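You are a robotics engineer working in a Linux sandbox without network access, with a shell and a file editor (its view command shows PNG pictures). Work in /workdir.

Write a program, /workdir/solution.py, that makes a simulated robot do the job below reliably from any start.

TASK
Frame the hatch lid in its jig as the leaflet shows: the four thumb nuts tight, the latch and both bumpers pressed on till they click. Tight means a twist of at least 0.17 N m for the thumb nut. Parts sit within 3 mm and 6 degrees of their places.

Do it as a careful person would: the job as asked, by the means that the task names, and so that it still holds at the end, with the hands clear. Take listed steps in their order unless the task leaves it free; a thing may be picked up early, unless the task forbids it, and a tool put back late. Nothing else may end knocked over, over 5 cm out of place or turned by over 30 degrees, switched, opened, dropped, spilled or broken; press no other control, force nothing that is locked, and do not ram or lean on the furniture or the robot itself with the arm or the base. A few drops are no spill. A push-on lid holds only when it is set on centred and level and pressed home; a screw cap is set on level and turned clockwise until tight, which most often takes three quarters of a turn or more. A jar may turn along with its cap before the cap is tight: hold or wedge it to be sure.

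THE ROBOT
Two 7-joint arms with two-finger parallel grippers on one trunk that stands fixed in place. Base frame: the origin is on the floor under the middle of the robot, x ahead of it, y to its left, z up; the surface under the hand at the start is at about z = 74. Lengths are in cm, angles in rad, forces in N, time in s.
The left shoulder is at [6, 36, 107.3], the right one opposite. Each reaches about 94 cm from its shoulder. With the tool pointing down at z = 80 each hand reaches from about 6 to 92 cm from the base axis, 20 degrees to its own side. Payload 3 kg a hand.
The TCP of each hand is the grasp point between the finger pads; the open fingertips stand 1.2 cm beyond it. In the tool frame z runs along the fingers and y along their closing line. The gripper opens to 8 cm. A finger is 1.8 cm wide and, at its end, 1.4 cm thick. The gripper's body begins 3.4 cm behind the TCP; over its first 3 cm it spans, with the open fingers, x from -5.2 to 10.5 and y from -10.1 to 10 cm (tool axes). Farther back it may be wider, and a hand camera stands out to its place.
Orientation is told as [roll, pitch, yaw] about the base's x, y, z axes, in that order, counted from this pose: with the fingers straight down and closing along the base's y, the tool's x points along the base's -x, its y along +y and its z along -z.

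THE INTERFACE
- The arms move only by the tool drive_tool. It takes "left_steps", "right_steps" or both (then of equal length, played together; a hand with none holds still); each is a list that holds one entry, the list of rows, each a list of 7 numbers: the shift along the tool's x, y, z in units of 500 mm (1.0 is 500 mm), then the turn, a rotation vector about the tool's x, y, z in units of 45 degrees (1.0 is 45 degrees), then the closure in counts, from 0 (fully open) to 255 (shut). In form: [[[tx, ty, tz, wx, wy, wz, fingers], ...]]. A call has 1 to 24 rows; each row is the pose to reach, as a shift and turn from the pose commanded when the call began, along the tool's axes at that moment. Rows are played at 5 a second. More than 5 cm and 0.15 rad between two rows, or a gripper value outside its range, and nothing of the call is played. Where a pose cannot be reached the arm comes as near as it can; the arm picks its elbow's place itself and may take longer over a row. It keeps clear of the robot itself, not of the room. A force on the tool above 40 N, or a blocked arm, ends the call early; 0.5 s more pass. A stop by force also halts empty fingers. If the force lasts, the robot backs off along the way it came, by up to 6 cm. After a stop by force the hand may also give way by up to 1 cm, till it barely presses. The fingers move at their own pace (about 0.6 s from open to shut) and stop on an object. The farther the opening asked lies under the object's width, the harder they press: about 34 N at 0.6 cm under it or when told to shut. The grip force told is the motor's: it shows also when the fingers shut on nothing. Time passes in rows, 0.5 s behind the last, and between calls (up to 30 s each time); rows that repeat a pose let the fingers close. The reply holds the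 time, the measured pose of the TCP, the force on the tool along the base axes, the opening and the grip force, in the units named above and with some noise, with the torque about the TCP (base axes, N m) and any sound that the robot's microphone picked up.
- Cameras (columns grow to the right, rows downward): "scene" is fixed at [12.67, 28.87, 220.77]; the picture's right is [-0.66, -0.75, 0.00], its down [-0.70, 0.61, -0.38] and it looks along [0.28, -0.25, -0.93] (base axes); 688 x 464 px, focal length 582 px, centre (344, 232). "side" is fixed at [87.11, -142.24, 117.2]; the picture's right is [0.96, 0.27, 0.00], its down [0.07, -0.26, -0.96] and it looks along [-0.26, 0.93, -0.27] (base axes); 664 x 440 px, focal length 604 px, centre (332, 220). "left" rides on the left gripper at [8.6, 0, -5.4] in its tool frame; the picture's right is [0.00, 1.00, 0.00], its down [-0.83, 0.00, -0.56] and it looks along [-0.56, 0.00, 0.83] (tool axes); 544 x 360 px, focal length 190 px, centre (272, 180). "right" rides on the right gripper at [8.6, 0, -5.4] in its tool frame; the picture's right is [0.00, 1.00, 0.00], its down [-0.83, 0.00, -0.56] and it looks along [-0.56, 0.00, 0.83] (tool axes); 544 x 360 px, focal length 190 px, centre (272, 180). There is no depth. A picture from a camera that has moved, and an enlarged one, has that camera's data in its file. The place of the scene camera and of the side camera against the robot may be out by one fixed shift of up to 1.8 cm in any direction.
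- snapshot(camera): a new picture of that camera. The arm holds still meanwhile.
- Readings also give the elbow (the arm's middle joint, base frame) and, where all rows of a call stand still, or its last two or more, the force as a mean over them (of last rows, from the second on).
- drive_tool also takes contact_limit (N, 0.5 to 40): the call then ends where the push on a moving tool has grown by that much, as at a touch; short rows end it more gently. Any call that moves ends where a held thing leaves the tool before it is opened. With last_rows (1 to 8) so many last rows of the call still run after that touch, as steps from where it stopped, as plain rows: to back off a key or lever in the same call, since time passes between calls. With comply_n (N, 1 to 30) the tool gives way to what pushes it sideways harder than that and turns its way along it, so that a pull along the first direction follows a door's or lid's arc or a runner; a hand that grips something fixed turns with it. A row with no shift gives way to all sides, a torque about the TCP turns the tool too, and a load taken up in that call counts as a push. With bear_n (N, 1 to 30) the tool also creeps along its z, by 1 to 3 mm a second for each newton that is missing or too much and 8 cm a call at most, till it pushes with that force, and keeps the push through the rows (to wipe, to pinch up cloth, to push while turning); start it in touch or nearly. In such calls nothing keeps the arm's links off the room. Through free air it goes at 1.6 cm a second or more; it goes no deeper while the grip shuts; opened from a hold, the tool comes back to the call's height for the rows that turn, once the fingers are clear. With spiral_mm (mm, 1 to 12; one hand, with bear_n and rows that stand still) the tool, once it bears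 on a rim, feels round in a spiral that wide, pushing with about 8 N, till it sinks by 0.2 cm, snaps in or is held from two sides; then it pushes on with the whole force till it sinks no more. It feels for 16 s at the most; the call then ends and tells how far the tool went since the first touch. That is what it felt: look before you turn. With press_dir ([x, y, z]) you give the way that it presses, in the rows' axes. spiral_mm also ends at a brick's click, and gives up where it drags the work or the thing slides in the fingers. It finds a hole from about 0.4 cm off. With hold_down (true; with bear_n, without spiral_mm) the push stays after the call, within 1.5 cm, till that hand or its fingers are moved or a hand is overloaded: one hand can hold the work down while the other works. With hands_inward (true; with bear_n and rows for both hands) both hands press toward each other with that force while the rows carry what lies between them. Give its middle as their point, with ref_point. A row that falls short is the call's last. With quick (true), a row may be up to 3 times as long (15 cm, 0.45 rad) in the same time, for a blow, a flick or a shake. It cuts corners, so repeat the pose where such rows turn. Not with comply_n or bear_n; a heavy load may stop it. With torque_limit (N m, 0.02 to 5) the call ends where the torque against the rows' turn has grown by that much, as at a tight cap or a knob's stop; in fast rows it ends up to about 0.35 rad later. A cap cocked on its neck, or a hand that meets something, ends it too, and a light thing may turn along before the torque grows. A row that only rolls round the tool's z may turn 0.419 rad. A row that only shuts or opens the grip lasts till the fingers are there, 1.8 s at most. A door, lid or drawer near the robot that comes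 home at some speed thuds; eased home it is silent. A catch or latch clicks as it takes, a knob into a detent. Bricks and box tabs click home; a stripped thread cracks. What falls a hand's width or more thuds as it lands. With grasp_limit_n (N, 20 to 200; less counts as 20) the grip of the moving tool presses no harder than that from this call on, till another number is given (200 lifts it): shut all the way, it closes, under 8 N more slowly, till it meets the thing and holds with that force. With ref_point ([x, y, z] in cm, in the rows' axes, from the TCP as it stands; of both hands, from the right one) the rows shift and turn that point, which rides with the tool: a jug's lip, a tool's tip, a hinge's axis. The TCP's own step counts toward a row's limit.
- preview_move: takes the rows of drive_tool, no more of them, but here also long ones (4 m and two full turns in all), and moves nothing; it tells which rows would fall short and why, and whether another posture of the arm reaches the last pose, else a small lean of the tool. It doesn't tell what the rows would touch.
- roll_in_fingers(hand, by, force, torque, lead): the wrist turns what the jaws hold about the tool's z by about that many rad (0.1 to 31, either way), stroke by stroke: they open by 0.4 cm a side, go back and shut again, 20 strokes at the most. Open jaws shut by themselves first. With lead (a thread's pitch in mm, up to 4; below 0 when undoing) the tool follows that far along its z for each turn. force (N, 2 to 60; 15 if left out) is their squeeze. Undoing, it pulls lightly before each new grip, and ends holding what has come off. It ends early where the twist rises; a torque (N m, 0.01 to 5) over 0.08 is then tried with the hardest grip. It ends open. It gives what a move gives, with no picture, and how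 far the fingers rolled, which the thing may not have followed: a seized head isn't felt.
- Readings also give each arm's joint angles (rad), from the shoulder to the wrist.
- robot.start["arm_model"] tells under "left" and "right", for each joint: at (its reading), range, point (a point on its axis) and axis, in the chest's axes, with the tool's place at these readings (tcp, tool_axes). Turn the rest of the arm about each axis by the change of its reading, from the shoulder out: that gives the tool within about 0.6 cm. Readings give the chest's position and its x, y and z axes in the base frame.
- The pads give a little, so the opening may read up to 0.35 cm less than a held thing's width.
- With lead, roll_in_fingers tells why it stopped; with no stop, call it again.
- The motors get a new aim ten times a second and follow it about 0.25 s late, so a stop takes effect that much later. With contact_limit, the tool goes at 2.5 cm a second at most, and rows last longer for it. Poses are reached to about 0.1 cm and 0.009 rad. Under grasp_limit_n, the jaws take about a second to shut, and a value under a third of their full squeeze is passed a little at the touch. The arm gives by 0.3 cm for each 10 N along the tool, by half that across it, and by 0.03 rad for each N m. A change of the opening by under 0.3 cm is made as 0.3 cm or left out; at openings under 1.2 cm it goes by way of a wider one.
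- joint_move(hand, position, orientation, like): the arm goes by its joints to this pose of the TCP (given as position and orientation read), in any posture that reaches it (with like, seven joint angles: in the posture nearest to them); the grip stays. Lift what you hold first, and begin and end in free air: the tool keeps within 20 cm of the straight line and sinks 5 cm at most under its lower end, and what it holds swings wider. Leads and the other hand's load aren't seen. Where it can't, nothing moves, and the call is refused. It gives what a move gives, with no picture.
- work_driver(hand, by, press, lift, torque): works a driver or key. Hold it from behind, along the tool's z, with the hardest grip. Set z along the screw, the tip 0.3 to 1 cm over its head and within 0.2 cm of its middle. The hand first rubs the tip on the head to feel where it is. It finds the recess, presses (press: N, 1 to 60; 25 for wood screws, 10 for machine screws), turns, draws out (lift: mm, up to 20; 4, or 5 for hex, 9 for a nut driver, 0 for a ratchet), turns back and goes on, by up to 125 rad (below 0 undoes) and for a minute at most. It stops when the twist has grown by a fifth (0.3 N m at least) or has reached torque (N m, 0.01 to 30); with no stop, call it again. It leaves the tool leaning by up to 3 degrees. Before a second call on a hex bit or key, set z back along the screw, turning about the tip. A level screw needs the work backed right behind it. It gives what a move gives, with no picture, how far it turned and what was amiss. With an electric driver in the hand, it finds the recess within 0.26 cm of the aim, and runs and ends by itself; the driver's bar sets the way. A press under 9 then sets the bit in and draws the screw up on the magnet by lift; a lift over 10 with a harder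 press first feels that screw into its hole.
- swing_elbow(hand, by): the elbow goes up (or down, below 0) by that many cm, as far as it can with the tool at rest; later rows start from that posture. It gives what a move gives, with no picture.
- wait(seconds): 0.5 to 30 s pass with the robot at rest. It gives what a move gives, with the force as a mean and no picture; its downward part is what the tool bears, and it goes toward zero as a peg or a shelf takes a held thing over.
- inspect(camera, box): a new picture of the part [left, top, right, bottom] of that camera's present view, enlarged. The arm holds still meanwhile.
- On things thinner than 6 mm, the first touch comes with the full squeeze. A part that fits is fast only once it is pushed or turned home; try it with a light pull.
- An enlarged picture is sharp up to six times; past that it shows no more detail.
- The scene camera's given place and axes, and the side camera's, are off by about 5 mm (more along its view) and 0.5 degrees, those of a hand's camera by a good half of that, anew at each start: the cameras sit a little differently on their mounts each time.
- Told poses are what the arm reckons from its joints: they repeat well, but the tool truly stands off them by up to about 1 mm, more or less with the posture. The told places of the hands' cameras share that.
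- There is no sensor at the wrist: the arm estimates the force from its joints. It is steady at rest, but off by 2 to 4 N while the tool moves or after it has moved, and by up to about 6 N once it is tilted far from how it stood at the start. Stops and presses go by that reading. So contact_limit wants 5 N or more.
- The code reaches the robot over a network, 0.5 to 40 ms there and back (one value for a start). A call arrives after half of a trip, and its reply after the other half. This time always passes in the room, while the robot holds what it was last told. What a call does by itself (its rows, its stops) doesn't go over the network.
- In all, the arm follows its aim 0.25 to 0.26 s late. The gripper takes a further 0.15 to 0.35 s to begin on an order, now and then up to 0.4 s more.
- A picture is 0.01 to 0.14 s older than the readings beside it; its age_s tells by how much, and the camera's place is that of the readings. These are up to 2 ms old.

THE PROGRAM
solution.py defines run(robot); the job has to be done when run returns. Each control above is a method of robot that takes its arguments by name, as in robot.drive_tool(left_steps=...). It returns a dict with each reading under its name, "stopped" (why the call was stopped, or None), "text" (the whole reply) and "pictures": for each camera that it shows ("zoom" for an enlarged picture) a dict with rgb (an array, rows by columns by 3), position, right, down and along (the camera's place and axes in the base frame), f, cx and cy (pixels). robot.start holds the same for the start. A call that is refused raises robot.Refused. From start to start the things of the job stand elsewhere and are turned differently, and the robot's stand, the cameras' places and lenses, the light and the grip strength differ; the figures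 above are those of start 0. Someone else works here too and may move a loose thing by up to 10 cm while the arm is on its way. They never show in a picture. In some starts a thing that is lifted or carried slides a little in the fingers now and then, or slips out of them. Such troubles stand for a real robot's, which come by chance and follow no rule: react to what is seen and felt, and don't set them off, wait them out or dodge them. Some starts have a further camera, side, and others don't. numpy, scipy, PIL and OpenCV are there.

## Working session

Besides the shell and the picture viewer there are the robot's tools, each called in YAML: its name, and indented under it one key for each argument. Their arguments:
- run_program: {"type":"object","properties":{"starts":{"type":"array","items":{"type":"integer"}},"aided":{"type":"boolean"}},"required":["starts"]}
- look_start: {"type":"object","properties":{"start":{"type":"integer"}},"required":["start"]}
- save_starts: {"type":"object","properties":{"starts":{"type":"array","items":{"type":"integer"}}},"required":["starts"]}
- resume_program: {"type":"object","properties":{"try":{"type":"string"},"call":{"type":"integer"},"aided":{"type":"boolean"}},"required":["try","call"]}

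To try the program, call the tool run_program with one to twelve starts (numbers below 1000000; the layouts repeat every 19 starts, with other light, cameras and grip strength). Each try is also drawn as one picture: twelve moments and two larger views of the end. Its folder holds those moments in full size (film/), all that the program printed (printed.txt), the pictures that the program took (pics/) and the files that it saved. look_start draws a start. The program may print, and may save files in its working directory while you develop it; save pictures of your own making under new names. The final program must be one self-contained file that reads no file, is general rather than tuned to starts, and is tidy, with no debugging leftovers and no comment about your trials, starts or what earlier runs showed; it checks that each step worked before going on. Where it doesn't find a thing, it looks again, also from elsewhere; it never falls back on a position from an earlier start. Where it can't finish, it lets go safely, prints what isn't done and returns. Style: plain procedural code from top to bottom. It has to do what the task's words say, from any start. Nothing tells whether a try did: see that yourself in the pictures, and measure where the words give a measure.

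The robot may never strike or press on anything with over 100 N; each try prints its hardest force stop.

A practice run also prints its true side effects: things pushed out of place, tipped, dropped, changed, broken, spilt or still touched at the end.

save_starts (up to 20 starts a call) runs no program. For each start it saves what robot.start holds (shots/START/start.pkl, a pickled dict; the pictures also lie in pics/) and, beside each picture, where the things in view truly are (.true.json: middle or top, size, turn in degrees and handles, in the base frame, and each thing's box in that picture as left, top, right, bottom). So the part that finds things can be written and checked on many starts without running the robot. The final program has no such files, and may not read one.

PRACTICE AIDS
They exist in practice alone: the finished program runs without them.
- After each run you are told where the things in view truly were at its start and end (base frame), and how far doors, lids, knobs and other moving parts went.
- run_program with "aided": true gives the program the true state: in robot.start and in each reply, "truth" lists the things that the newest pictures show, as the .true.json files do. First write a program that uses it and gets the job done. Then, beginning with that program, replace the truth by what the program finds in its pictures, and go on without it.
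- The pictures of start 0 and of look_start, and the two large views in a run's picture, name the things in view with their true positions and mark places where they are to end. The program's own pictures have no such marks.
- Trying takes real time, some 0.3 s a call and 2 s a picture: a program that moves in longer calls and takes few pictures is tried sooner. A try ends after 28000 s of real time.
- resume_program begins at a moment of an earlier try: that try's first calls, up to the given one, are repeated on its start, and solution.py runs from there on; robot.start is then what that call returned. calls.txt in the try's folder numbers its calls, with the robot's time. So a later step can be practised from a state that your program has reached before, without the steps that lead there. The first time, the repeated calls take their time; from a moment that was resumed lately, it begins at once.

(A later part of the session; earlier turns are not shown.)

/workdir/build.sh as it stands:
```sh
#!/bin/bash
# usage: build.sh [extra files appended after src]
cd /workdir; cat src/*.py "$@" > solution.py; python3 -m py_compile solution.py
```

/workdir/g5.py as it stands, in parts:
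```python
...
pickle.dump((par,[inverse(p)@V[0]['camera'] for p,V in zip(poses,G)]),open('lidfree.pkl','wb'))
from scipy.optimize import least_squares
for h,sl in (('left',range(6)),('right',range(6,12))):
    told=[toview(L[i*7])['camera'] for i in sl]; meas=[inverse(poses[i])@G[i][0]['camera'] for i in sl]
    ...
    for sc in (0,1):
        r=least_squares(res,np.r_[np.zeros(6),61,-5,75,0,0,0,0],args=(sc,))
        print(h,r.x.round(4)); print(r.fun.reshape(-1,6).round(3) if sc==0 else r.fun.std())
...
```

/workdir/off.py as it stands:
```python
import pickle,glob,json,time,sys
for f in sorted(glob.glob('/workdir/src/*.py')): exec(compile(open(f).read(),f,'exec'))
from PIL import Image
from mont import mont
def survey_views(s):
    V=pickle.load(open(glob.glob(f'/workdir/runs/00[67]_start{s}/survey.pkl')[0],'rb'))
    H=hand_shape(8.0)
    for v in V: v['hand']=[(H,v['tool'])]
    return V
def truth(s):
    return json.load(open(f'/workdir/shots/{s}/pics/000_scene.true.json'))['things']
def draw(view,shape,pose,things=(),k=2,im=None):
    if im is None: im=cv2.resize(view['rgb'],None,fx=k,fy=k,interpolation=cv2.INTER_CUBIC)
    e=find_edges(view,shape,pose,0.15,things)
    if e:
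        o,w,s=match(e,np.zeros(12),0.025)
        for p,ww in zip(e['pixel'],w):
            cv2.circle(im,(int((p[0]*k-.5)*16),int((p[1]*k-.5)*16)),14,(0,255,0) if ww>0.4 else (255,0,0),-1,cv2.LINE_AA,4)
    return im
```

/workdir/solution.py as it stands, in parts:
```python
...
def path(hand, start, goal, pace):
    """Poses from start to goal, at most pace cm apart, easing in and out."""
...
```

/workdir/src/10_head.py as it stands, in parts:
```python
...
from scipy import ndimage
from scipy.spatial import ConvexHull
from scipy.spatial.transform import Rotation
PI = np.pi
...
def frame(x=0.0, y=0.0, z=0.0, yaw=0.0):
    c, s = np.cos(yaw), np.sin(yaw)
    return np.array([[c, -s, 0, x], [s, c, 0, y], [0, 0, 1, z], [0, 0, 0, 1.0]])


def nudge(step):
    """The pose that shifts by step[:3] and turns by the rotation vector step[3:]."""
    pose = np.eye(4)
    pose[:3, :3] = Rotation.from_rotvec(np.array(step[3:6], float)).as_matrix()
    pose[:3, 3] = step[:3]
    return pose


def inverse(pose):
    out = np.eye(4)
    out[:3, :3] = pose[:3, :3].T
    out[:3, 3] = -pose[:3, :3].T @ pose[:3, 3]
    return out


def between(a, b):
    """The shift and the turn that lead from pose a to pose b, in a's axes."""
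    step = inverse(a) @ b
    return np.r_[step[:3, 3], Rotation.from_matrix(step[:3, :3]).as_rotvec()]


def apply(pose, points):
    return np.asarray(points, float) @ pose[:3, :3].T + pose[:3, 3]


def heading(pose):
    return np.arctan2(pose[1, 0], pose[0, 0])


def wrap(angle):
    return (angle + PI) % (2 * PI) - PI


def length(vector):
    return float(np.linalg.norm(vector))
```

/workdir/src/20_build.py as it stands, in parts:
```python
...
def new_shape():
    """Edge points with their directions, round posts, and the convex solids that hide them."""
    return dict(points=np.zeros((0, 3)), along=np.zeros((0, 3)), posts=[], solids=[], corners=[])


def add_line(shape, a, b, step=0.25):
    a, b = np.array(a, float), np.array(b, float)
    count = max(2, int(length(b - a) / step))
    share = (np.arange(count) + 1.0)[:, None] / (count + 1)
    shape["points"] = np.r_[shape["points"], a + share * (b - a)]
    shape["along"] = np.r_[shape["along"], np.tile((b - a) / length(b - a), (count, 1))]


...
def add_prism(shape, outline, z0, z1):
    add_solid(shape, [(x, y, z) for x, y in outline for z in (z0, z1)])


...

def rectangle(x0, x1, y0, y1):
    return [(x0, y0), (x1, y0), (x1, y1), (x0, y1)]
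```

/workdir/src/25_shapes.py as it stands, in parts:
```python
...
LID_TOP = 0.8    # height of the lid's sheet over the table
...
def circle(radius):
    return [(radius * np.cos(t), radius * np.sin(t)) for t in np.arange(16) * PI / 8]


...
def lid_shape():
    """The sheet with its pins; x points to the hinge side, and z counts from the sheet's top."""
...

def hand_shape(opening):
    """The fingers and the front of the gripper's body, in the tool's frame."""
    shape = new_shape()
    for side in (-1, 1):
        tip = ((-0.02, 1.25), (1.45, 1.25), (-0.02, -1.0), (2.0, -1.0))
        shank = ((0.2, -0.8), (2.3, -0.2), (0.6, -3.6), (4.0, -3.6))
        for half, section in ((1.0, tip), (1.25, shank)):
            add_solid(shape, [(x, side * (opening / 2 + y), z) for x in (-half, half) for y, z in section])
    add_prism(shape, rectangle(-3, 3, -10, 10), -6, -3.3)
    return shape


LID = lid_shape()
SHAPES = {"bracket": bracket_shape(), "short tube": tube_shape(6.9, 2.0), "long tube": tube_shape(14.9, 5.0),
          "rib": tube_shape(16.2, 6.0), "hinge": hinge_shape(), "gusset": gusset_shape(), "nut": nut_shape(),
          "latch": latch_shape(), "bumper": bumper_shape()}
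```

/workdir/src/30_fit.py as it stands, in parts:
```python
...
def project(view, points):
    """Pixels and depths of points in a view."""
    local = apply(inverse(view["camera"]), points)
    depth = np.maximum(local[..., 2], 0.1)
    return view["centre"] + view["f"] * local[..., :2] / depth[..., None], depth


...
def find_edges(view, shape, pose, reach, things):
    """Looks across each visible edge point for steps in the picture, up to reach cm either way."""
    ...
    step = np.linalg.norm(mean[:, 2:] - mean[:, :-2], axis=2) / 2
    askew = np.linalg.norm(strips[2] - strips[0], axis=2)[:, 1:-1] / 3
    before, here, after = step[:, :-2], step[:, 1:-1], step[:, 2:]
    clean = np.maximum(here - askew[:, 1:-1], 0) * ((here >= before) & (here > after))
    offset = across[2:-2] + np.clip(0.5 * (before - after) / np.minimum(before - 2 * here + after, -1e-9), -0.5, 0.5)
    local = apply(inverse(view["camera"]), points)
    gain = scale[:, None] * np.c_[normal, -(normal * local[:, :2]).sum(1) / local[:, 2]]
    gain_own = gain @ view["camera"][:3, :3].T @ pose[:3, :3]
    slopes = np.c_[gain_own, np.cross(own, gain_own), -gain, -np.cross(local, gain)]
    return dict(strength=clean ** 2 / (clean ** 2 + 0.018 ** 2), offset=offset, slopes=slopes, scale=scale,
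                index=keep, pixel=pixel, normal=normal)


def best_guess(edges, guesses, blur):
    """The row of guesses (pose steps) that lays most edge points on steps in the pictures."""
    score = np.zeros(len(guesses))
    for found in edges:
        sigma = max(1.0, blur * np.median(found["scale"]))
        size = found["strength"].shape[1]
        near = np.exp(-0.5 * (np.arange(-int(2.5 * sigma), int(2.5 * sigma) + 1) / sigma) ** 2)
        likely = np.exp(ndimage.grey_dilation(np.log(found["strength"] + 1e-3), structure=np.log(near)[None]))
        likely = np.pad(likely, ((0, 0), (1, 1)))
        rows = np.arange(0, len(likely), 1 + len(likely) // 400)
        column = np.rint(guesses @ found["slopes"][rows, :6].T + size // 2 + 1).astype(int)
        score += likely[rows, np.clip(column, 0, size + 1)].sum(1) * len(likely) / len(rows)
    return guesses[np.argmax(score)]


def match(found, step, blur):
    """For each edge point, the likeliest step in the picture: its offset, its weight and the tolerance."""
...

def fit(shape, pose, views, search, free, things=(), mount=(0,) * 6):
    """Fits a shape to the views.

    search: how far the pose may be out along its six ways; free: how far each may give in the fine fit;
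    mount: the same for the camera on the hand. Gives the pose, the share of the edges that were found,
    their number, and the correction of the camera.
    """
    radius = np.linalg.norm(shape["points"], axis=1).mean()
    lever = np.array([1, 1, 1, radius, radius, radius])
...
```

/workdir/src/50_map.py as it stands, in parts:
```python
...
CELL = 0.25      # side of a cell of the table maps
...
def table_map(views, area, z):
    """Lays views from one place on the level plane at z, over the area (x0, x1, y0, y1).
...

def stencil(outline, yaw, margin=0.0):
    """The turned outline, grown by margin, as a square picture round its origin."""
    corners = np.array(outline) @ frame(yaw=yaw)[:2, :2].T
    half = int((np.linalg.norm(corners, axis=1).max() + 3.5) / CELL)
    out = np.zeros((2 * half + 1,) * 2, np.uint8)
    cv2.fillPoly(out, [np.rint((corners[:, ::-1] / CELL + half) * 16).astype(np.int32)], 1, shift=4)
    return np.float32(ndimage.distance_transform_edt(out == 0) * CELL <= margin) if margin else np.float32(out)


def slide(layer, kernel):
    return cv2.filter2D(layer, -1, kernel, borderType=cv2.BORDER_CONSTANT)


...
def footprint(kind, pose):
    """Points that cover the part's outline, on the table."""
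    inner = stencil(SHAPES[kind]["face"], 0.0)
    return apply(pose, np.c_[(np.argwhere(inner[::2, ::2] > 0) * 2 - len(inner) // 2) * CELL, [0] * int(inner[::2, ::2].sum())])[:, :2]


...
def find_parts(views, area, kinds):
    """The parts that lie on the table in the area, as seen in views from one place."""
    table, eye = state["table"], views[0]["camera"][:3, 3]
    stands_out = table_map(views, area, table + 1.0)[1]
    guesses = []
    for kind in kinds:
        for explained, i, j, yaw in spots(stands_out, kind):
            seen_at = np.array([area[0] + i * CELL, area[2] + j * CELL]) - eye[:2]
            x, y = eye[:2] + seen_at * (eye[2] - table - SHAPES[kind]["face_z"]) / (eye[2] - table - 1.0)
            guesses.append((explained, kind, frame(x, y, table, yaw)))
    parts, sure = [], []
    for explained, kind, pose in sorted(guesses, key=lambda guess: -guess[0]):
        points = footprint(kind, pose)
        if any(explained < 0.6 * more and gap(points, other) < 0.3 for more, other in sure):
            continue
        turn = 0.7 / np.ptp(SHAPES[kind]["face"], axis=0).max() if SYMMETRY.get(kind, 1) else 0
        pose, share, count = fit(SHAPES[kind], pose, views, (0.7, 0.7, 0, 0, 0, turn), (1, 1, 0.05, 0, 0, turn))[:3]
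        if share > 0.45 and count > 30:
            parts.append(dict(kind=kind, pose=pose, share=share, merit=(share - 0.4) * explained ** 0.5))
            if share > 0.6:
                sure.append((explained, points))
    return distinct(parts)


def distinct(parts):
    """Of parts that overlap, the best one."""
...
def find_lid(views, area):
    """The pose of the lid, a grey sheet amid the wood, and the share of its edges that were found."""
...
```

View /tmp/a.png

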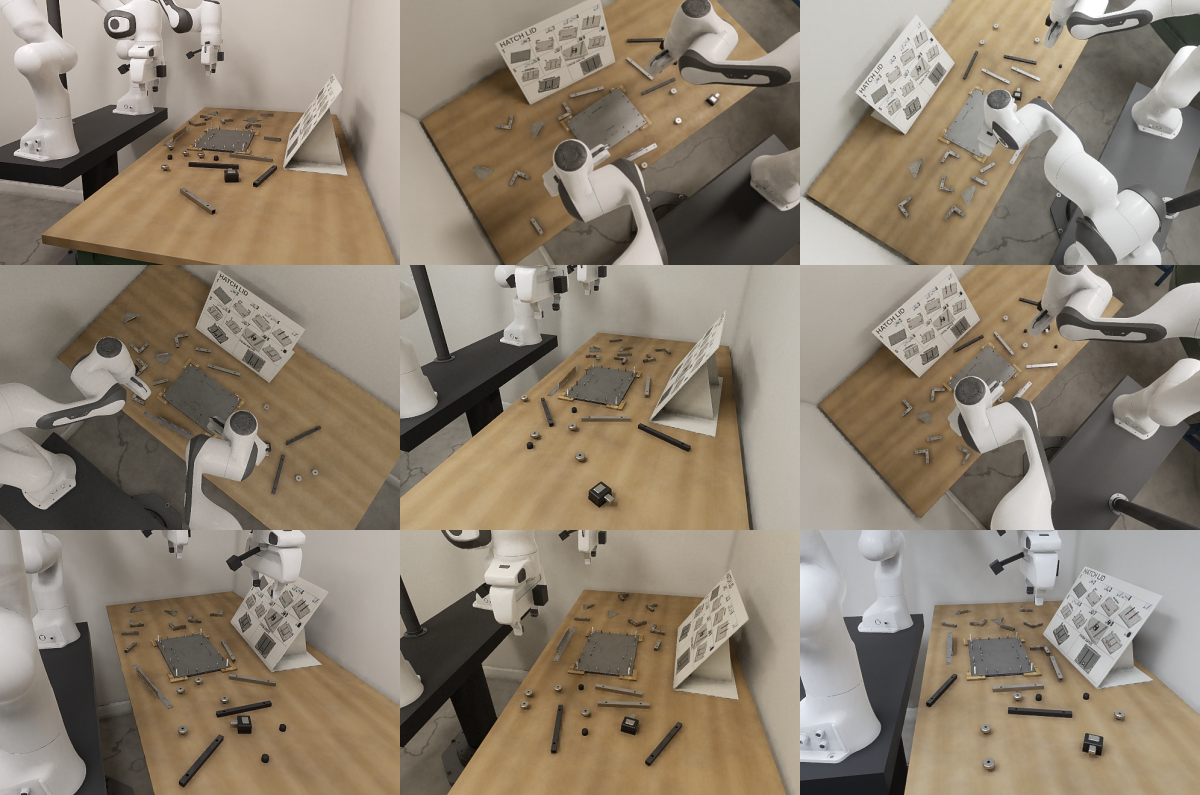

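```bash
cd /workdir && python3 - <<'E'
import re
def sub(f,a,b):
    s=open(f).read(); assert a in s,(f,a); open(f,'w').write(s.replace(a,b))
sub('src/10_head.py','from scipy.spatial import ConvexHull','from scipy.optimize import least_squares\nfrom scipy.spatial import ConvexHull')
sub('src/20_build.py','def rectangle(','''def add_shape(shape, other, pose):
    """Adds another shape that stands upright at pose."""
    shape["points"] = np.r_[shape["points"], apply(pose, other["points"])]
    shape["along"] = np.r_[shape["along"], other["along"] @ pose[:3, :3].T]
    shape["solids"] += [planes @ inverse(pose) for planes in other["solids"]]
    shape["corners"] += [apply(pose, corners) for corners in other["corners"]]
    for x, y, z0, z1, r0, r1 in other["posts"]:
        x, y, z = apply(pose, (x, y, 0))
        shape["posts"].append((x, y, z + z0, z + z1, r0, r1))
    return shape


def rectangle(''')
sub('src/25_shapes.py','def hand_shape(','''def jig_shape():
    """The wooden blocks round the lid's corners, in the lid's frame."""
    shape = new_shape()
    for a, b in itertools.product((-1, 1), repeat=2):
        add_prism(shape, rectangle(9.9 * a, 11.5 * a, 9.0 * b, 15.5 * b), -LID_TOP, 0.1)
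        add_prism(shape, rectangle(5.0 * a, 11.5 * a, 13.9 * b, 15.5 * b), -LID_TOP, 0.1)
    return shape


def leaflet_shape():
    """The leaflet on its easel; the origin is the middle of its foot, and it leans back along x."""
    shape, back, half, top = new_shape(), 15.5, 21.4, 27.3
    add_line(shape, (0, -half, 0.2), (0, half, 0.2), 0.5)
    for y in (-half, half):
        add_line(shape, (0, y, 0.2), (back, y, top), 0.3)
    for x in np.arange(0, back, 0.5):
        shape["corners"].append(np.array([(*at, (x + 0.5) * top / back) for at in rectangle(x, back + 3, -half, half)]))
    return shape


def hand_shape(''')
sub('src/25_shapes.py','LID = lid_shape()','LID, JIG, LEAFLET = lid_shape(), jig_shape(), leaflet_shape()')
s=open('src/30_fit.py').read()
s=s.replace('''    slopes = np.c_[gain_own, np.cross(own, gain_own), -gain, -np.cross(local, gain)]
    return dict(strength=clean ** 2 / (clean ** 2 + 0.018 ** 2), offset=offset, slopes=slopes, scale=scale,
                index=keep, pixel=pixel, normal=normal)''','''    return dict(strength=clean ** 2 / (clean ** 2 + 0.018 ** 2), offset=offset, scale=scale, pixel=pixel,
                slopes=np.c_[gain_own, np.cross(own, gain_own)])''').replace('[rows, :6]','[rows]')
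s=s[:s.index('def fit(')]+'''def fit(shape, pose, views, search, free, things=()):
    """Fits a shape to the views; gives its pose, the share of its edges that were found, and their number.

    search: how far the pose may be out along its six ways; free: how far each may give in the fine fit.
    """
    radius = np.linalg.norm(shape["points"], axis=1).mean()
    lever = np.array([1, 1, 1, radius, radius, radius])
    wide, give, total = np.array(search, float) * lever, np.maximum(free, 1e-7), np.zeros(6)
    for stage in range(3):
        reach = max(length(wide), 0.15) * 1.1 if stage == 0 else 0.15
        edges = [found for view in views for found in [find_edges(view, shape, pose, reach, things)] if found]
        if not edges:
            return pose, 0.0, 0
        step, blur = np.zeros(6), 0.04
        if stage == 0 and wide.any():
            blur = max(0.04, (np.prod(2 * wide[wide > 0]) / 3000) ** (1 / np.count_nonzero(wide)) * 0.7)
            ticks = [np.linspace(-w, w, 2 * int(np.ceil(0.7 * w / blur)) + 1) for w in wide]
            step = best_guess(edges, np.array(list(itertools.product(*ticks))) / lever, blur)
            total -= step
        for blur in np.geomspace(blur, 0.015, 5):
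            normal, target = np.diag(give ** -2.0), -total / give ** 2
            for found in edges:
                offset, weight, sigma = match(found, step, blur)
                weighted = found["slopes"].T * (weight / sigma ** 2 / 4)
                normal, target = normal + weighted @ found["slopes"], target + weighted @ offset
            step = np.linalg.solve(normal, target)
        total += step
        pose = pose @ nudge(step)
    weights = np.concatenate([match(found, step, 0.025)[1] for found in edges])
    return pose, float(weights.mean()), len(weights)
'''
open('src/30_fit.py','w').write(s)
sub('off.py','np.zeros(12)','np.zeros(6)')
E
cat > src/40_motion.py <<'E'


# ------------------------------------------------------------------ the arms

HANDS = ("left", "right")
SIDE = {"left": 1, "right": -1}
DOWN = np.diag([-1.0, 1.0, -1.0, 1.0])
TIP = 1.2                 # from the TCP to the fingertips
STRETCH = (24.0, 70.9)    # least and most distance from the shoulder to the wrist
TURN = 2.6                # most turn of the wrist from the middle of its range
state = {}


class Trouble(Exception):
    """A step did not work out."""


def call(control, **arguments):
    """Works a control of the robot and keeps its readings."""
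    reply = getattr(state["robot"], control)(**arguments)
    state["readings"].update({name: value for name, value in reply.items() if name != "pictures"})
    return reply


def reading(hand, name):
    return np.array(state["readings"][f"{hand}_{name}"], float)


def tool_at(x, y, z, yaw=0.0, pitch=0.0, roll=0.0):
    pose = frame(x, y, z)
    pose[:3, :3] = Rotation.from_euler("xyz", (roll, pitch, yaw)).as_matrix()
    return pose @ DOWN


def tool(hand):
    return tool_at(*reading(hand, "position"), *reading(hand, "orientation")[::-1])


def raised(pose, height):
    return frame(z=height) @ pose


def posture(hand, poses):
    """For tool poses: the distance from the shoulder to the wrist, and the wrist's turn from its middle."""
    axis = poses[..., :3, 2]
    flange = poses[..., :3, 3] - state["shoulder"][hand] - 20.7 * axis
    out = flange * (1, 1, 0)
    out = out - axis * (out * axis).sum(-1, keepdims=True)
    out = out / np.linalg.norm(out, axis=-1, keepdims=True)
    turn = SIDE[hand] * PI / 4 - np.arctan2((out * poses[..., :3, 1]).sum(-1), -(out * poses[..., :3, 0]).sum(-1))
    return np.linalg.norm(flange - 8.8 * out, axis=-1), wrap(turn)


def to_polar(hand, pose):
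    """A tool pose as radius, azimuth and height about the shoulder, and turn, pitch and roll of the wrist."""
    x, y = pose[:2, 3] - state["shoulder"][hand][:2]
    roll, pitch, yaw = Rotation.from_matrix((pose @ DOWN)[:3, :3]).as_euler("xyz")
    azimuth = np.arctan2(y, x)
    return np.array([np.hypot(x, y), azimuth, pose[2, 3], wrap(yaw - azimuth + SIDE[hand] * PI / 4), pitch, roll])


def from_polar(hand, polar):
    radius, azimuth, z, turn, pitch, roll = polar
    x, y = state["shoulder"][hand][:2] + radius * np.array([np.cos(azimuth), np.sin(azimuth)])
    return tool_at(x, y, z, turn + azimuth - SIDE[hand] * PI / 4, pitch, roll)


def within_reach(hand, pose):
    """The pose, drawn toward the shoulder or pushed away from it until the arm reaches it with ease."""
    for _ in range(3):
        stretch = posture(hand, pose)[0]
        pose = from_polar(hand, to_polar(hand, pose) + [np.clip(stretch, STRETCH[0], STRETCH[1] - 1.5) - stretch, 0, 0, 0, 0, 0])
    return pose


def arc(hand, start, goal):
    """Poses that swing round the shoulder from start to goal."""
    a, b = to_polar(hand, start), to_polar(hand, goal)
    count = int(max(length(goal[:3, 3] - start[:3, 3]) / 2, length(b[3:] - a[3:]) / 0.1)) + 2
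    return [within_reach(hand, from_polar(hand, polar)) for polar in np.linspace(a, b, count)[1:-1]]


def paced(poses, pace):
    """Rows along the way through the poses, at most pace cm apart, easing in and out."""
    steps = [between(a, b) for a, b in zip(poses, poses[1:])]
    ends = np.cumsum([0] + [max(length(step[:3]) / pace, length(step[3:]) / min(0.125, 0.04 * pace), 1e-6) for step in steps])
    weights = np.ones(int(np.ceil(ends[-1])))
    if len(weights) > 2:
        weights = np.r_[0.5, weights[1:], 0.5]
    places = np.interp(np.cumsum(weights) / weights.sum() * ends[-1], ends, np.arange(len(ends)))
    return [poses[i] @ nudge(steps[i] * (place - i)) for place in places for i in [min(int(place), len(steps) - 1)]]


def play(hand, poses, **options):
    """Drives the tool through the poses, a row each; gives the last reply."""
    start, unit = tool(hand), np.array([50, 50, 50, PI / 4, PI / 4, PI / 4])
    for first in range(0, len(poses), 24):
        chunk = poses[first:first + 24]
        rows = [[*map(float, between(start, pose) / unit), state["closure"][hand]] for pose in chunk]
        reply = call("drive_tool", **{f"{hand}_steps": [rows]}, **options)
        if reply["stopped"]:
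            break
        start = chunk[-1]
    return reply


def move(hand, *goals, pace=4.0, **options):
    return play(hand, paced([tool(hand), *goals], pace), **options)


def settle(hand, goal, tolerance=0.03):
    """Creeps up on the goal; tells whether the tool got near it."""
    for attempt in range(4):
        miss = length(between(tool(hand), goal) * (1, 1, 1, 8, 8, 8))
        if miss < tolerance or attempt == 3:
            return miss < tolerance + 0.15
        move(hand, goal, pace=2.0)


def choose_opening(hand, opening):
    """Sets the opening that the next rows ask for."""
    state["closure"][hand] = float(np.clip(255 * (1 - opening / 8), 0, 255))


def set_fingers(hand, opening):
    choose_opening(hand, opening)
    play(hand, [tool(hand)])


def width(hand):
    return float(reading(hand, "gripper_width"))


# ------------------------------------------------------------------ the hand cameras

def camera_pose(picture):
    pose = np.eye(4)
    pose[:3, :3] = Rotation.from_matrix(np.array([picture["right"], picture["down"], picture["along"]]).T).as_matrix()
    pose[:3, 3] = picture["position"]
    return pose


def take(hand, box):
    """An enlarged picture of a box of the hand's camera, as a view with the camera's corrected pose."""
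    picture = call("inspect", camera=hand, box=[float(edge) for edge in box])["pictures"]["zoom"]
    told = camera_pose(picture)
    return dict(rgb=picture["rgb"], f=picture["f"], centre=np.array([picture["cx"], picture["cy"]]),
                camera=told @ state["mount_error"][hand], hand=[(hand_shape(width(hand)), tool(hand))])


def views_of(hand, points, zoom=1.0):
    """Views that cover the points, enlarged at least zoom times."""
    lens = state["lens"][hand]
    size = lens["size"]
    pixel, depth = project(dict(lens, camera=tool(hand) @ state["mount"][hand] @ state["mount_error"][hand]), points)
    pixel = np.clip(pixel[depth > 1], 0, size)
    if not len(pixel):
        return []
    low, extent = pixel.min(0), np.ptp(pixel, axis=0) + 1
    tiles = np.ceil(extent / size * zoom - 0.1).clip(1).astype(int)
    box = size * np.clip((extent / tiles / size).max() * 1.06, 1 / 6, 1)
    views = []
    for tile in itertools.product(*map(range, tiles)):
        corner = np.clip(low + (np.array(tile) + 0.5) * extent / tiles - box / 2, 0, size - box)
        views.append(take(hand, [*corner, *(corner + box)]))
    return views


def begin(robot):
    start = robot.start
    state.update(robot=robot, readings={name: value for name, value in start.items() if name != "pictures"},
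                 closure={}, shoulder={}, mount={}, mount_error={}, lens={}, held={},
                 table=74.0, lid=None, leaflet=None, parts=[], bare=np.zeros(MAP_SIZE, bool))
    for hand in HANDS:
        picture = start["pictures"][hand] if hand in start["pictures"] else call("snapshot", camera=hand)["pictures"][hand]
        state["closure"][hand] = 0.0
        state["shoulder"][hand] = np.array(start["chest position"]) + start["arm_model"][hand]["point"][1]
        state["mount"][hand] = inverse(tool(hand)) @ camera_pose(picture)
        state["mount_error"][hand] = np.eye(4)
        state["lens"][hand] = dict(f=picture["f"], centre=np.array([picture["cx"], picture["cy"]]),
                                   size=np.array(picture["rgb"].shape[1::-1], float))
E
cat > src/55_room.py <<'E'


# ------------------------------------------------------------------ keeping clear

MAP_CORNER = np.array([0.0, -100.0])
MAP_SIZE = (520, 800)


def cells(points):
    """The index of points in the maps of the whole table."""
    index = np.clip(np.rint((points[..., :2] - MAP_CORNER) / CELL).astype(int), 0, np.array(MAP_SIZE) - 1)
    return index[..., 0], index[..., 1]


def disc(radius):
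    return cv2.getStructuringElement(cv2.MORPH_ELLIPSE, (2 * int(radius / CELL) + 1,) * 2)


def standing(skip=None):
    """The parts that are not in a hand, as (shape, pose)."""
    return [(SHAPES[part["kind"]], part["pose"]) for part in state["parts"]
            if part is not skip and all(part is not held for held in state["held"].values())]


def height_maps(skip=None):
    """The height of all that is known to stand on the table: as it is, grown a little, and grown more."""
    things = standing(skip) + [(LID, state["lid"]), (JIG, state["lid"]), (LEAFLET, state["leaflet"])]
    solids = [apply(pose, corners) for shape, pose in things if pose is not None for corners in shape["corners"]]
    top = np.full(MAP_SIZE, state["table"], np.float32)
    for corners in sorted(solids, key=lambda corners: corners[:, 2].max()):
        hull = cv2.convexHull(np.rint((corners[:, :2] - MAP_CORNER)[:, ::-1] / CELL * 16).astype(np.int32))
        cv2.fillConvexPoly(top, hull, float(corners[:, 2].max()), shift=4)
    return top, cv2.dilate(top, disc(0.5)), cv2.dilate(top, disc(1.0))


def grid(x0, x1, y0, y1, z, step):
    xs, ys = (np.linspace(a, b, int(np.ceil(abs(b - a) / step)) + 1) for a, b in ((x0, x1), (y0, y1)))
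    return np.array([(x, y, z) for x in xs for y in ys])


def finger_points(opening):
    """Points on the fingers, in the tool's frame."""
    layers = ((TIP, 0, 1.4), (0.2, 1.65, 1.65), (-1.0, 2.1, 2.1), (-2.2, 3.1, 3.1))
    one = np.concatenate([grid(-0.9, 0.9, opening / 2 + a, opening / 2 + b, z, 0.36) for z, a, b in layers])
    return np.r_[one, one * (1, -1, 1)]


BODY_POINTS = np.concatenate([grid(-3.3, 3.3, -10.2, 10.2, -3.4, 1.7), grid(-5.2, -5.2, -6, 6, -3.4, 1.5),
                              grid(5, 10.8, -2.2, 2.2, -4.2, 1.5)]
                             + [[(7 * x, 7 * y, z) for x, y in circle(1)] for z in (-10, -16, -22)])


def clearance(top, poses, points):
    """For each pose, how far its lowest point stays over the height map."""
    world = points @ np.swapaxes(poses[..., :3, :3], -1, -2) + poses[..., None, :3, 3]
    return (world[..., 2] - top[cells(world)]).min(-1)


def effort(hand, poses, opening, maps):
    """How awkward each tool pose is for the arm; endless where it can't get there or the hand has no room."""
    stretch, turn = posture(hand, poses)
    spare = TURN - np.abs(turn) - 0.7 * np.hypot(poses[..., 0, 2], poses[..., 1, 2])
    across = -SIDE[hand] * poses[..., 1, 3]
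    cost = 0.25 * np.maximum(stretch - 66, 0) + 1.5 * np.maximum(0.5 - spare, 0) + 0.04 * np.maximum(across, 0)
    good = (stretch > STRETCH[0]) & (stretch < STRETCH[1]) & (spare > 0) & (across < 0.6 * poses[..., 0, 3] - 6)
    fingers, chosen = finger_points(opening), poses[good]
    cost[good] += np.where((clearance(maps[0], chosen, fingers) > 0.05) & (clearance(maps[2], chosen, BODY_POINTS) > 0.4),
                           1.5 * (clearance(maps[1], chosen, fingers) < 0.05), np.inf)
    return np.where(good, cost, np.inf)


def travel(hand, goal):
    """Takes the tool to the goal, no higher over all that stands on the table than it has to go."""
    other = HANDS[1 - HANDS.index(hand)]
    if length(tool(other)[:3, 3] - parking(other)[:3, 3]) > 3 and not np.allclose(goal, parking(hand)):
        travel(other, parking(other))
    start, top = tool(hand), height_maps()[2]
    points = np.r_[finger_points(width(hand)), finger_points(8 - state["closure"][hand] * 8 / 255), BODY_POINTS]
    if hand in state["held"]:
        part = state["held"][hand]
        points = np.r_[points, apply(part["in_hand"], SHAPES[part["kind"]]["points"])]
    way = [start, *arc(hand, start, goal), goal]
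    lifts = 0.7 - clearance(top, np.array(way), points)
    level = max([pose[2, 3] + lift for pose, lift in zip(way, lifts) if lift > 0], default=0)
    way = [raised(pose, max(level - pose[2, 3], 0)) for pose in way]
    reply = move(hand, *way, goal, pace=3.0 if hand in state["held"] else 4.2)
    if reply["stopped"] or length(tool(hand)[:3, 3] - goal[:3, 3]) > 1.5:
        raise Trouble(f"the {hand} arm was held up on its way")


def parking(hand):
    return tool_at(38, 40 * SIDE[hand], state["table"] + 28)
E
cat > src/60_survey.py <<'E'


# ------------------------------------------------------------------ looking round

def look_down(hand, x, y, height, pitch, area, yaw=0.0):
    """Brings the camera over a place, or as near as it gets; gives views of the area."""
    pose = tool_at(x, y, state["table"] + height, yaw, pitch)
    pose[:3, 3] -= pose[:3, :3] @ state["mount"][hand][:3, 3]
    choose_opening(hand, 8)
    travel(hand, within_reach(hand, pose))
    return views_of(hand, grid(*area, state["table"], 5), 2.6)


def locate_lid():
    """Finds the lid, and with it the table's height."""
    for hand, x, y in (("left", 56, 6), ("left", 42, 6), ("right", 64, -8), ("right", 50, -25), ("left", 50, 30)):
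        area = (x - 18, x + 32, y - 32, y + 32)
        views = look_down(hand, x, y, 40, 0.2, area)
        guess = state["table"]
        for state["table"] in guess + np.array([0.0, -2, 2, -4, 4]):
            pose, share = find_lid(views, area)
            if share > 0.48:
                state.update(lid=pose, table=pose[2, 3] - LID_TOP)
                return
        state["table"] = guess
    raise Trouble("the lid was not found")


def aimed_at(hand, point, turn, pitch, distance):
    """The tool pose at which the camera looks at the point from that distance."""
    pose = from_polar(hand, [*to_polar(hand, tool_at(*point))[:3], turn, pitch, 0])
    pose[:3, 3] = point - pose[:3, :3] @ apply(state["mount"][hand], (0, 0, distance))
    return pose


def calibrate(hand):
    """Finds how the camera truly sits on the hand, from the lid as seen from several sides."""
    lid, sights, maps = state["lid"], [], height_maps()
    for number, turn in enumerate(SIDE[hand] * np.array([2.1, 1.0, -0.2, -1.2, -2.1])):
        poses = np.array([aimed_at(hand, lid[:3, 3], turn, pitch, 24) for pitch in (0.3, 0.15, 0, -0.3)[::(-1) ** number]])
        for pose in poses[np.isfinite(effort(hand, poses, 8, maps))][:1]:
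            travel(hand, pose)
            views = views_of(hand, apply(lid, LID["points"]), 2.6)
            seen, share, _ = fit(LID, lid, views, (0.7, 0.7, 0.7, 0, 0, 0), (1, 1, 1, 0.05, 0.05, 0.05))
            if share > 0.4:
                sights.append((views[0]["camera"], seen))
    if len(sights) < 3:
        raise Trouble(f"the {hand} camera did not make out the lid")

    def misses(steps):
        out = [between(lid @ nudge(steps[:6]), camera @ nudge(steps[6:]) @ inverse(camera) @ seen) for camera, seen in sights]
        return np.r_[np.ravel(out * np.array([1, 1, 1, 10, 10, 10])), steps[3:5] * 10, steps[6:] * (0.1, 0.1, 0.1, 5, 5, 5)]

    steps = least_squares(misses, np.zeros(12), loss="soft_l1", f_scale=0.05).x
    lid = lid @ nudge(steps[:6])
    state["mount_error"][hand] = state["mount_error"][hand] @ nudge(steps[6:])
    state.update(lid=frame(*lid[:3, 3], heading(lid)), table=lid[2, 3] - LID_TOP)


def off_limits(part):
    """Whether the part would lie in the jig or in the leaflet."""
    points = np.c_[footprint(part["kind"], part["pose"]), np.zeros(len(footprint(part["kind"], part["pose"])))]
    inside = (np.abs(apply(inverse(state["lid"]), points)[:, :2]) < (10.3, 14.3)).all(1)
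    if state["leaflet"] is not None:
        x, y, _ = apply(inverse(state["leaflet"]), points).T
        inside |= (x > -0.2) & (np.abs(y) < 21)
    return inside.mean() > 0.2


def scan(hand, x, y, height, pitch, area, yaw=0.0):
    """Looks at an area of the table, and notes the loose parts and the bare wood there."""
    views = look_down(hand, x, y, height, pitch, area, yaw)
    if state["leaflet"] is None and abs(y - state["lid"][1, 3]) < 10 and area[1] > state["lid"][0, 3] + 30:
        state["leaflet"] = find_leaflet(views, state["lid"])
    warmth, stands_out, seen = table_map(views, area, state["table"])
    wood = seen & (stands_out < 0.5) & (warmth > np.percentile(warmth[seen], 80) - 0.2)
    places = np.moveaxis(np.indices(wood.shape), 0, -1) * CELL + (area[0], area[2])
    state["bare"][cells(places[wood])] = True
    fitted = [part for part in state["parts"] if "slot" in part]
    loose = [part for part in state["parts"] if "slot" not in part] + find_parts(views, area, SHAPES)
    state["parts"] = fitted + distinct([part for part in loose if not off_limits(part)])


def survey(hand, shift=0.0):
    """Scans the hand's side of the table; a shift gives other places to look from."""
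    x, y = state["lid"][:2, 3]
    middle = (0,) if SIDE[hand] * y >= 0 and (y != 0 or hand == "left") else ()
    for aside in middle + (35 * SIDE[hand],):
        stations = ((x + 1 - shift, 0.05, (x - 6, x + 36)), (x - 12 + shift, 0.3, (x - 28, x + 8)))
        for ahead, pitch, span in stations[::-1 if aside and middle else 1]:
            scan(hand, ahead, y + aside + shift * SIDE[hand], 39 - shift, pitch, (*span, y + aside - 30, y + aside + 30))
E
python3 - <<'E'
s=open('/workdir/src/50_map.py').read()
s=s.replace('(1, 1, 0.05, 0, 0, turn))[:3]','(1, 1, 0.05, 0, 0, turn))')
s+='''

def find_leaflet(views, lid):
    """The pose of the leaflet, whose white foot stands on the wood behind the lid; None if it isn't seen."""
    area = (lid[0, 3] + 8, lid[0, 3] + 50, lid[1, 3] - 50, lid[1, 3] + 50)
    warmth, _, seen = table_map(views, area, state["table"])
    warmth = np.float32(np.where(seen, warmth - np.percentile(warmth[seen], 80), -0.1))
    best = (0.12, None)
    for yaw in np.arange(-0.7, 0.7, 0.03):
        sheet, front, back = (stencil(outline + outline[:1] + [(30, 0)] + outline[:1], yaw) for outline in (
            rectangle(0.3, 3, -21, 21), rectangle(-2.5, 2, -25, 25), rectangle(-0.3, 3, -22.5, 22.5)))
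        band = np.maximum(front - back, 0)
        score = slide(warmth, band / band.sum() - sheet / sheet.sum())
        i, j = np.unravel_index(score.argmax(), score.shape)
        if score[i, j] > best[0]:
            best = (score[i, j], frame(area[0] + i * CELL, area[2] + j * CELL, state["table"], yaw))
    if best[1] is not None:
        return fit(LEAFLET, best[1], views, (0.8, 2, 0, 0, 0, 0.03), (1, 1, 0, 0, 0, 0.05))[0]
'''
s=s.replace('''def stencil(outline, yaw, margin=0.0):
    """The turned outline, grown by margin, as a square picture round its origin."""''','''def stencil(outline, yaw, margin=0.0, radius=0.0):
    """The turned outline, grown by margin, as a square picture round its origin that spans at least radius."""''')
s=s.replace('half = int((np.linalg.norm(corners, axis=1).max() + 3.5) / CELL)','half = int(max(np.linalg.norm(corners, axis=1).max() + 3.5, radius) / CELL)')
s=s.replace('stencil(outline + outline[:1] + [(30, 0)] + outline[:1], yaw)','stencil(outline, yaw, radius=30)')
open('/workdir/src/50_map.py','w').write(s)
E
cat > exp/dev.py <<'E'


# ================= development hooks
import pickle, time, sys, traceback
_T0 = time.time(); _N = [0]; _K = [0]
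def note(*a):
    with open('log.txt', 'a') as f: print(f'[{_N[0]} {time.time()-_T0:.0f}s]', *[np.round(x, 3).tolist() if isinstance(x, (np.ndarray, float, np.floating)) else x for x in a], file=f)
def p6(P): return np.r_[P[:3, 3], Rotation.from_matrix(P[:3, :3]).as_euler('xyz')]
_call = call
def call(control, **a):
    _N[0] += 1
    r = _call(control, **a)
    if r.get('stopped') or control not in ('drive_tool', 'inspect', 'snapshot'): note('CALL', control, {k: v for k, v in a.items() if 'steps' not in k}, 'stopped:', r.get('stopped'), '|', r['text'].split('t: ')[0][:400])
    return r
def overlay(view, shape, pose, things=()):
    im = view['rgb'].copy(); e = find_edges(view, shape, pose, 0.15, things)
    if e:
        for p, w in zip(e['pixel'], match(e, np.zeros(6), 0.025)[1]):
            cv2.circle(im, (int((p[0]-.5)*16), int((p[1]-.5)*16)), 12, (0, 255, 0) if w > 0.4 else (255, 0, 0), -1, cv2.LINE_AA, 4)
    return im
_fit = fit
def fit(shape, pose, views, search, free, things=()):
    out = _fit(shape, pose, views, search, free, things); who = sys._getframe(1).f_code.co_name
    if who != 'find_parts' and views:
        _K[0] += 1; name = f'f{_N[0]:04d}_{_K[0]}_{who}'
        note('fit', name, 'd', between(pose, out[0]), 'q', round(out[1], 2), out[2], len(views))
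        ims = [overlay(v, shape, out[0], things) for v in views[:6]]; c = min(len(ims), 2 if len(ims) < 5 else 3)
        ims += [ims[0] * 0] * (-len(ims) % c)
        cv2.imwrite(name + '.jpg', np.vstack([np.hstack(ims[i:i + c]) for i in range(0, len(ims), c)])[..., ::-1])
    return out
def checkpoint(tag=''):
    pickle.dump({k: v for k, v in state.items() if k not in ('robot',)}, open(f'state{_N[0]:04d}.pkl', 'wb')); note('checkpoint', tag)
def restore(robot, path):
    state.update(pickle.load(open(path, 'rb')), robot=robot); _N[0] = int(path[-8:-4])
E
cat > exp/t1.py <<'E'
def run(robot):
    begin(robot)
    locate_lid(); note('lid', p6(state['lid']))
    for hand in HANDS:
        calibrate(hand); note('cal', p6(state['mount_error'][hand]), p6(state['lid']))
        survey(hand); note('leaflet', None if state['leaflet'] is None else p6(state['leaflet']))
    for p in state['parts']: note(p['kind'], p6(p['pose'])[[0,1,5]], p['share'])
    checkpoint()
E
./build.sh exp/dev.py exp/t1.py
```

```text
(no output)
```

run_program:
  starts: [0,13]

```text
start 0: the program ran to its end; ended at 82 s after 85 calls; force stops 0; side effects: none; picture: runs/008_start0/film.png
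truly, at the start (base frame, cm): drilled corner bracket middle [42.8, 17.5, 74.6], turned 45.0 degrees; drilled corner bracket middle [56.0, 24.6, 74.6], turned -70.0 degrees; drilled corner bracket middle [43.1, 28.6, 74.6], turned 169.0 degrees; drilled corner bracket middle [68.9, 18.1, 74.6], turned -94.0 degrees; long frame tube middle [73.5, -24.0, 74.6], turned 174.0 degrees; short frame tube middle [72.7, 43.8, 74.6], turned -173.0 degrees; cross rib middle [80.0, -39.0, 74.6], turned -106.0 degrees; corner gusset middle [46.2, 41.8, 74.6], turned -21.0 degrees; long frame tube middle [64.4, -60.5, 74.6], turned -41.0 degrees; short frame tube middle [78.9, 0.6, 74.6], turned 166.0 degrees; cross rib middle [62.9, -35.0, 74.6], turned -173.0 degrees; corner gusset middle [66.8, 32.2, 74.6], turned 59.0 degrees; lid hinge middle [40.5, -4.0, 75.3], turned -92.0 degrees; slam latch middle [70.1, -42.9, 75.4], turned -162.0 degrees; thumb nut middle [56.8, -27.6, 74.9], turned 58.0 degrees; thumb nut middle [50.9, -26.9, 74.9], turned 117.0 degrees
truly, at the end (base frame, cm): drilled corner bracket middle [42.8, 17.5, 74.6], turned 45.0 degrees; drilled corner bracket middle [56.0, 24.6, 74.6], turned -70.0 degrees; drilled corner bracket middle [43.1, 28.6, 74.6], turned 169.0 degrees; drilled corner bracket middle [68.9, 18.1, 74.6], turned -94.0 degrees; long frame tube middle [73.5, -24.0, 74.6], turned 174.0 degrees; short frame tube middle [72.7, 43.8, 74.6], turned -173.0 degrees; cross rib middle [80.0, -39.0, 74.6], turned -106.0 degrees; corner gusset middle [46.2, 41.8, 74.6], turned -21.0 degrees; long frame tube middle [64.4, -60.5, 74.6], turned -41.0 degrees; short frame tube middle [78.9, 0.6, 74.6], turned 166.0 degrees; cross rib middle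 [62.9, -35.0, 74.6], turned -173.0 degrees; corner gusset middle [66.8, 32.2, 74.6], turned 59.0 degrees; lid hinge middle [40.5, -4.0, 75.3], turned -92.0 degrees; slam latch middle [70.1, -42.9, 75.4], turned -162.0 degrees; thumb nut middle [56.8, -27.6, 74.9], turned 58.0 degrees; thumb nut middle [50.9, -26.9, 74.9], turned 117.0 degrees

start 13: the program ran to its end; ended at 74 s after 85 calls; force stops 0; side effects: none; picture: runs/008_start13/film.png
truly, at the start (base frame, cm): drilled corner bracket middle [76.2, 32.6, 74.6], turned 105.0 degrees; drilled corner bracket middle [71.6, 20.7, 74.6], turned 15.0 degrees; drilled corner bracket middle [53.0, 35.7, 74.6], turned 41.0 degrees; drilled corner bracket middle [87.3, -4.7, 74.6], turned -88.0 degrees; long frame tube middle [61.3, -17.7, 74.6], turned -169.0 degrees; short frame tube middle [89.2, 16.7, 74.6], turned -72.0 degrees; cross rib middle [83.7, -25.4, 74.6], turned 28.0 degrees; corner gusset middle [75.0, 50.1, 74.6], turned 91.0 degrees; long frame tube middle [88.4, -38.9, 74.6], turned -78.0 degrees; short frame tube middle [57.9, 46.3, 74.6], turned -152.0 degrees; cross rib middle [59.6, -34.0, 74.6], turned -153.0 degrees; corner gusset middle [86.1, 41.4, 74.6], turned -152.0 degrees; lid hinge middle [49.8, -9.8, 75.3], turned 86.0 degrees; slam latch middle [80.0, -51.3, 75.4], turned -42.0 degrees; thumb nut middle [57.3, -11.2, 74.9], turned -31.0 degrees; thumb nut middle [66.0, -23.9, 74.9], turned -137.0 degrees
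truly, at the end (base frame, cm): drilled corner bracket middle [76.2, 32.6, 74.6], turned 105.0 degrees; drilled corner bracket middle [71.6, 20.7, 74.6], turned 15.0 degrees; drilled corner bracket middle [53.0, 35.7, 74.6], turned 41.0 degrees; drilled corner bracket middle [87.3, -4.7, 74.6], turned -88.0 degrees; long frame tube middle [61.3, -17.7, 74.6], turned -169.0 degrees; short frame tube middle [89.2, 16.7, 74.6], turned -72.0 degrees; cross rib middle [83.7, -25.4, 74.6], turned 28.0 degrees; corner gusset middle [75.0, 50.1, 74.6], turned 91.0 degrees; long frame tube middle [88.4, -38.9, 74.6], turned -78.0 degrees; short frame tube middle [57.9, 46.3, 74.6], turned -152.0 degrees; cross rib middle [59.6, -34.0, 74.6], turned -153.0 degrees; corner gusset middle [86.1, 41.4, 74.6], turned -152.0 degrees; lid hinge middle [49.8, -9.8, 75.3], turned 86.0 degrees; slam latch middle [80.0, -51.3, 75.4], turned -42.0 degrees; thumb nut middle [57.3, -11.2, 74.9], turned -31.0 degrees; thumb nut middle [66.0, -23.9, 74.9], turned -137.0 degrees
```

```bash
cd /workdir && cat runs/008_start0/log.txt | cut -c1-150; cut -c1-150 runs/008_start13/log.txt; ls runs/008_start13
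```

```text
[6 3s] fit f0006_1_find_lid d [0.072, 0.149, 0.297, -0.0, 0.0, 0.008] q 0.74 1216 4
[6 3s] lid [60.823, -5.102, 75.097, -0.0, 0.0, -0.003]
[11 5s] fit f0011_2_calibrate d [0.274, 0.022, -0.016, -0.002, -0.002, -0.001] q 0.75 1430 4
[16 8s] fit f0016_3_calibrate d [-0.081, 0.14, -0.136, 0.002, 0.002, -0.0] q 0.74 1414 4
[19 10s] fit f0019_4_calibrate d [0.016, 0.317, -0.046, 0.003, 0.003, -0.001] q 0.79 1236 2
[24 13s] fit f0024_5_calibrate d [0.3, 0.436, -0.148, 0.002, -0.002, -0.002] q 0.8 1465 4
[29 16s] fit f0029_6_calibrate d [0.388, 0.339, -0.036, 0.002, -0.003, -0.001] q 0.79 1277 4
[29 16s] cal [0.1, -0.017, 0.256, -0.002, 0.003, -0.002] [61.033, -4.895, 74.82, 0.0, 0.0, -0.0]
[40 38s] leaflet None
[46 45s] fit f0046_7_calibrate d [-0.159, 0.043, -0.031, 0.003, 0.0, -0.0] q 0.74 1556 4
[51 47s] fit f0051_8_calibrate d [-0.152, -0.116, -0.1, 0.003, 0.002, 0.0] q 0.67 1481 4
[54 49s] fit f0054_9_calibrate d [-0.085, -0.225, -0.033, 0.0, 0.003, -0.001] q 0.72 1190 2
[59 52s] fit f0059_10_calibrate d [0.014, -0.148, -0.054, -0.001, 0.002, 0.001] q 0.69 1547 4
[64 55s] fit f0064_11_calibrate d [0.122, -0.036, -0.02, -0.001, -0.001, -0.001] q 0.81 1224 4
[64 55s] cal [0.029, 0.155, -0.013, -0.001, -0.002, -0.002] [60.979, -4.973, 74.865, 0.0, 0.0, -0.0]
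[70 59s] fit f0070_12_find_leaflet d [0.37, 0.41, 0.0, -0.0, -0.0, -0.009] q 0.78 167 4
[85 82s] leaflet [85.603, -10.068, 74.065, -0.0, -0.0, -0.019]
[85 82s] gusset [67.591, 28.897, 1.023] 0.884
[85 82s] hinge [40.268, -3.961, -0.029] 0.772
[85 82s] gusset [43.006, 40.386, -0.363] 0.882
[85 82s] long tube [73.545, -23.925, 3.038] 0.781
[85 82s] rib [79.954, -38.863, 1.29] 0.781
[85 82s] latch [70.368, -43.724, -1.265] 0.798
[85 82s] rib [62.977, -34.949, 0.12] 0.727
[85 82s] bracket [52.919, 26.166, -1.221] 0.649
[85 82s] bracket [66.694, 20.62, -1.644] 0.646
[85 82s] bracket [45.898, 30.574, 2.958] 0.652
[85 82s] long tube [64.43, -60.311, 2.42] 0.543
[85 82s] bracket [42.829, 14.174, 0.788] 0.578
[85 82s] short tube [72.768, 43.901, 0.127] 0.597
[85 82s] bumper [62.159, -27.966, 0.0] 0.836
[85 82s] short tube [78.824, 0.887, 2.889] 0.594
[85 82s] bumper [46.706, -31.207, -0.0] 0.832
[85 82s] nut [56.723, -27.405, -0.0] 0.636
[85 82s] nut [43.817, -21.884, 0.0] 0.593
[85 82s] rib [84.507, -19.214, 1.551] 0.488
[85 82s] nut [50.881, -26.799, 0.0] 0.528
[85 82s] checkpoint 
[6 3s] fit f0006_1_find_lid d [0.163, -0.009, -0.6, 0.0, 0.0, 0.006] q 0.64 1457 4
[6 3s] lid [70.913, -0.011, 74.2, 0.0, 0.0, -0.004]
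[11 6s] fit f0011_2_calibrate d [0.029, -0.005, 0.015, -0.002, 0.007, -0.001] q 0.68 1550 4
[16 8s] fit f0016_3_calibrate d [0.393, -0.086, 0.147, 0.004, 0.002, 0.002] q 0.69 1525 4
[19 11s] fit f0019_4_calibrate d [0.008, -0.124, 0.023, 0.002, -0.001, -0.001] q 0.76 1196 2
[24 13s] fit f0024_5_calibrate d [-0.201, -0.255, 0.042, -0.002, -0.001, 0.0] q 0.74 1578 4
[29 16s] fit f0029_6_calibrate d [-0.056, -0.055, -0.036, -0.003, 0.001, -0.001] q 0.76 1207 4
[29 16s] cal [0.017, 0.064, -0.611, -0.002, -0.002, -0.003] [70.906, -0.065, 74.82, 0.0, 0.0, -0.003]
[40 33s] leaflet None
[46 38s] fit f0046_7_calibrate d [-0.122, 0.145, 0.087, 0.001, 0.006, -0.0] q 0.76 1547 4
[51 41s] fit f0051_8_calibrate d [-0.035, -0.106, -0.091, -0.003, 0.005, -0.002] q 0.67 1518 4
[54 43s] fit f0054_9_calibrate d [0.138, -0.131, 0.101, -0.005, -0.001, -0.002] q 0.74 1211 2
[59 46s] fit f0059_10_calibrate d [0.217, 0.001, 0.013, -0.003, -0.002, -0.002] q 0.71 1512 4
[64 48s] fit f0064_11_calibrate d [0.178, 0.132, 0.057, 0.001, -0.002, -0.001] q 0.83 1213 4
[64 48s] cal [0.043, 0.073, 0.039, -0.004, 0.001, -0.0] [70.961, -0.031, 74.895, 0.0, 0.0, -0.004]
[70 53s] fit f0070_12_find_leaflet d [-0.296, 0.113, -0.0, -0.0, 0.0, -0.016] q 0.82 136 4
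[85 73s] leaflet [93.916, -4.165, 74.095, -0.0, 0.0, -0.026]
[85 73s] rib [59.502, -33.941, 0.471] 0.915
[85 73s] gusset [77.524, 47.527, 1.587] 0.878
[85 73s] long tube [61.319, -17.75, 0.191] 0.886
[85 73s] rib [83.706, -25.467, 0.485] 0.828
[85 73s] gusset [86.995, 44.563, -2.654] 0.777
[85 73s] long tube [88.31, -38.958, 1.779] 0.783
[85 73s] latch [80.483, -50.622, 0.836] 0.813
[85 73s] bracket [69.91, 17.637, 0.258] 0.729
[85 73s] bracket [84.634, -2.485, -1.533] 0.716
[85 73s] short tube [89.093, 16.497, 1.885] 0.689
[85 73s] hinge [49.918, -9.803, -0.072] 0.525
[85 73s] bracket [52.679, 32.303, 0.722] 0.586
[85 73s] short tube [57.813, 46.181, 0.495] 0.62
[85 73s] bumper [72.383, -26.737, 0.0] 0.911
[85 73s] bumper [72.17, -22.711, -0.0] 0.851
[85 73s] nut [65.863, -23.899, -0.0] 0.707
[85 73s] bracket [79.014, 30.866, 1.825] 0.542
[85 73s] nut [57.354, -11.209, -0.0] 0.625
[85 73s] nut [69.318, -45.409, 0.0] 0.617
[85 73s] nut [82.73, -38.883, 0.0] 0.523
[85 73s] checkpoint 
calls.txt
f0006_1_find_lid.jpg
f0011_2_calibrate.jpg
f0016_3_calibrate.jpg
f0019_4_calibrate.jpg
f0024_5_calibrate.jpg
f0029_6_calibrate.jpg
f0046_7_calibrate.jpg
f0051_8_calibrate.jpg
f0054_9_calibrate.jpg
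f0059_10_calibrate.jpg
f0064_11_calibrate.jpg
f0070_12_find_leaflet.jpg
film
film.png
log.txt
pics
printed.txt
solution.py
state0085.pkl
```

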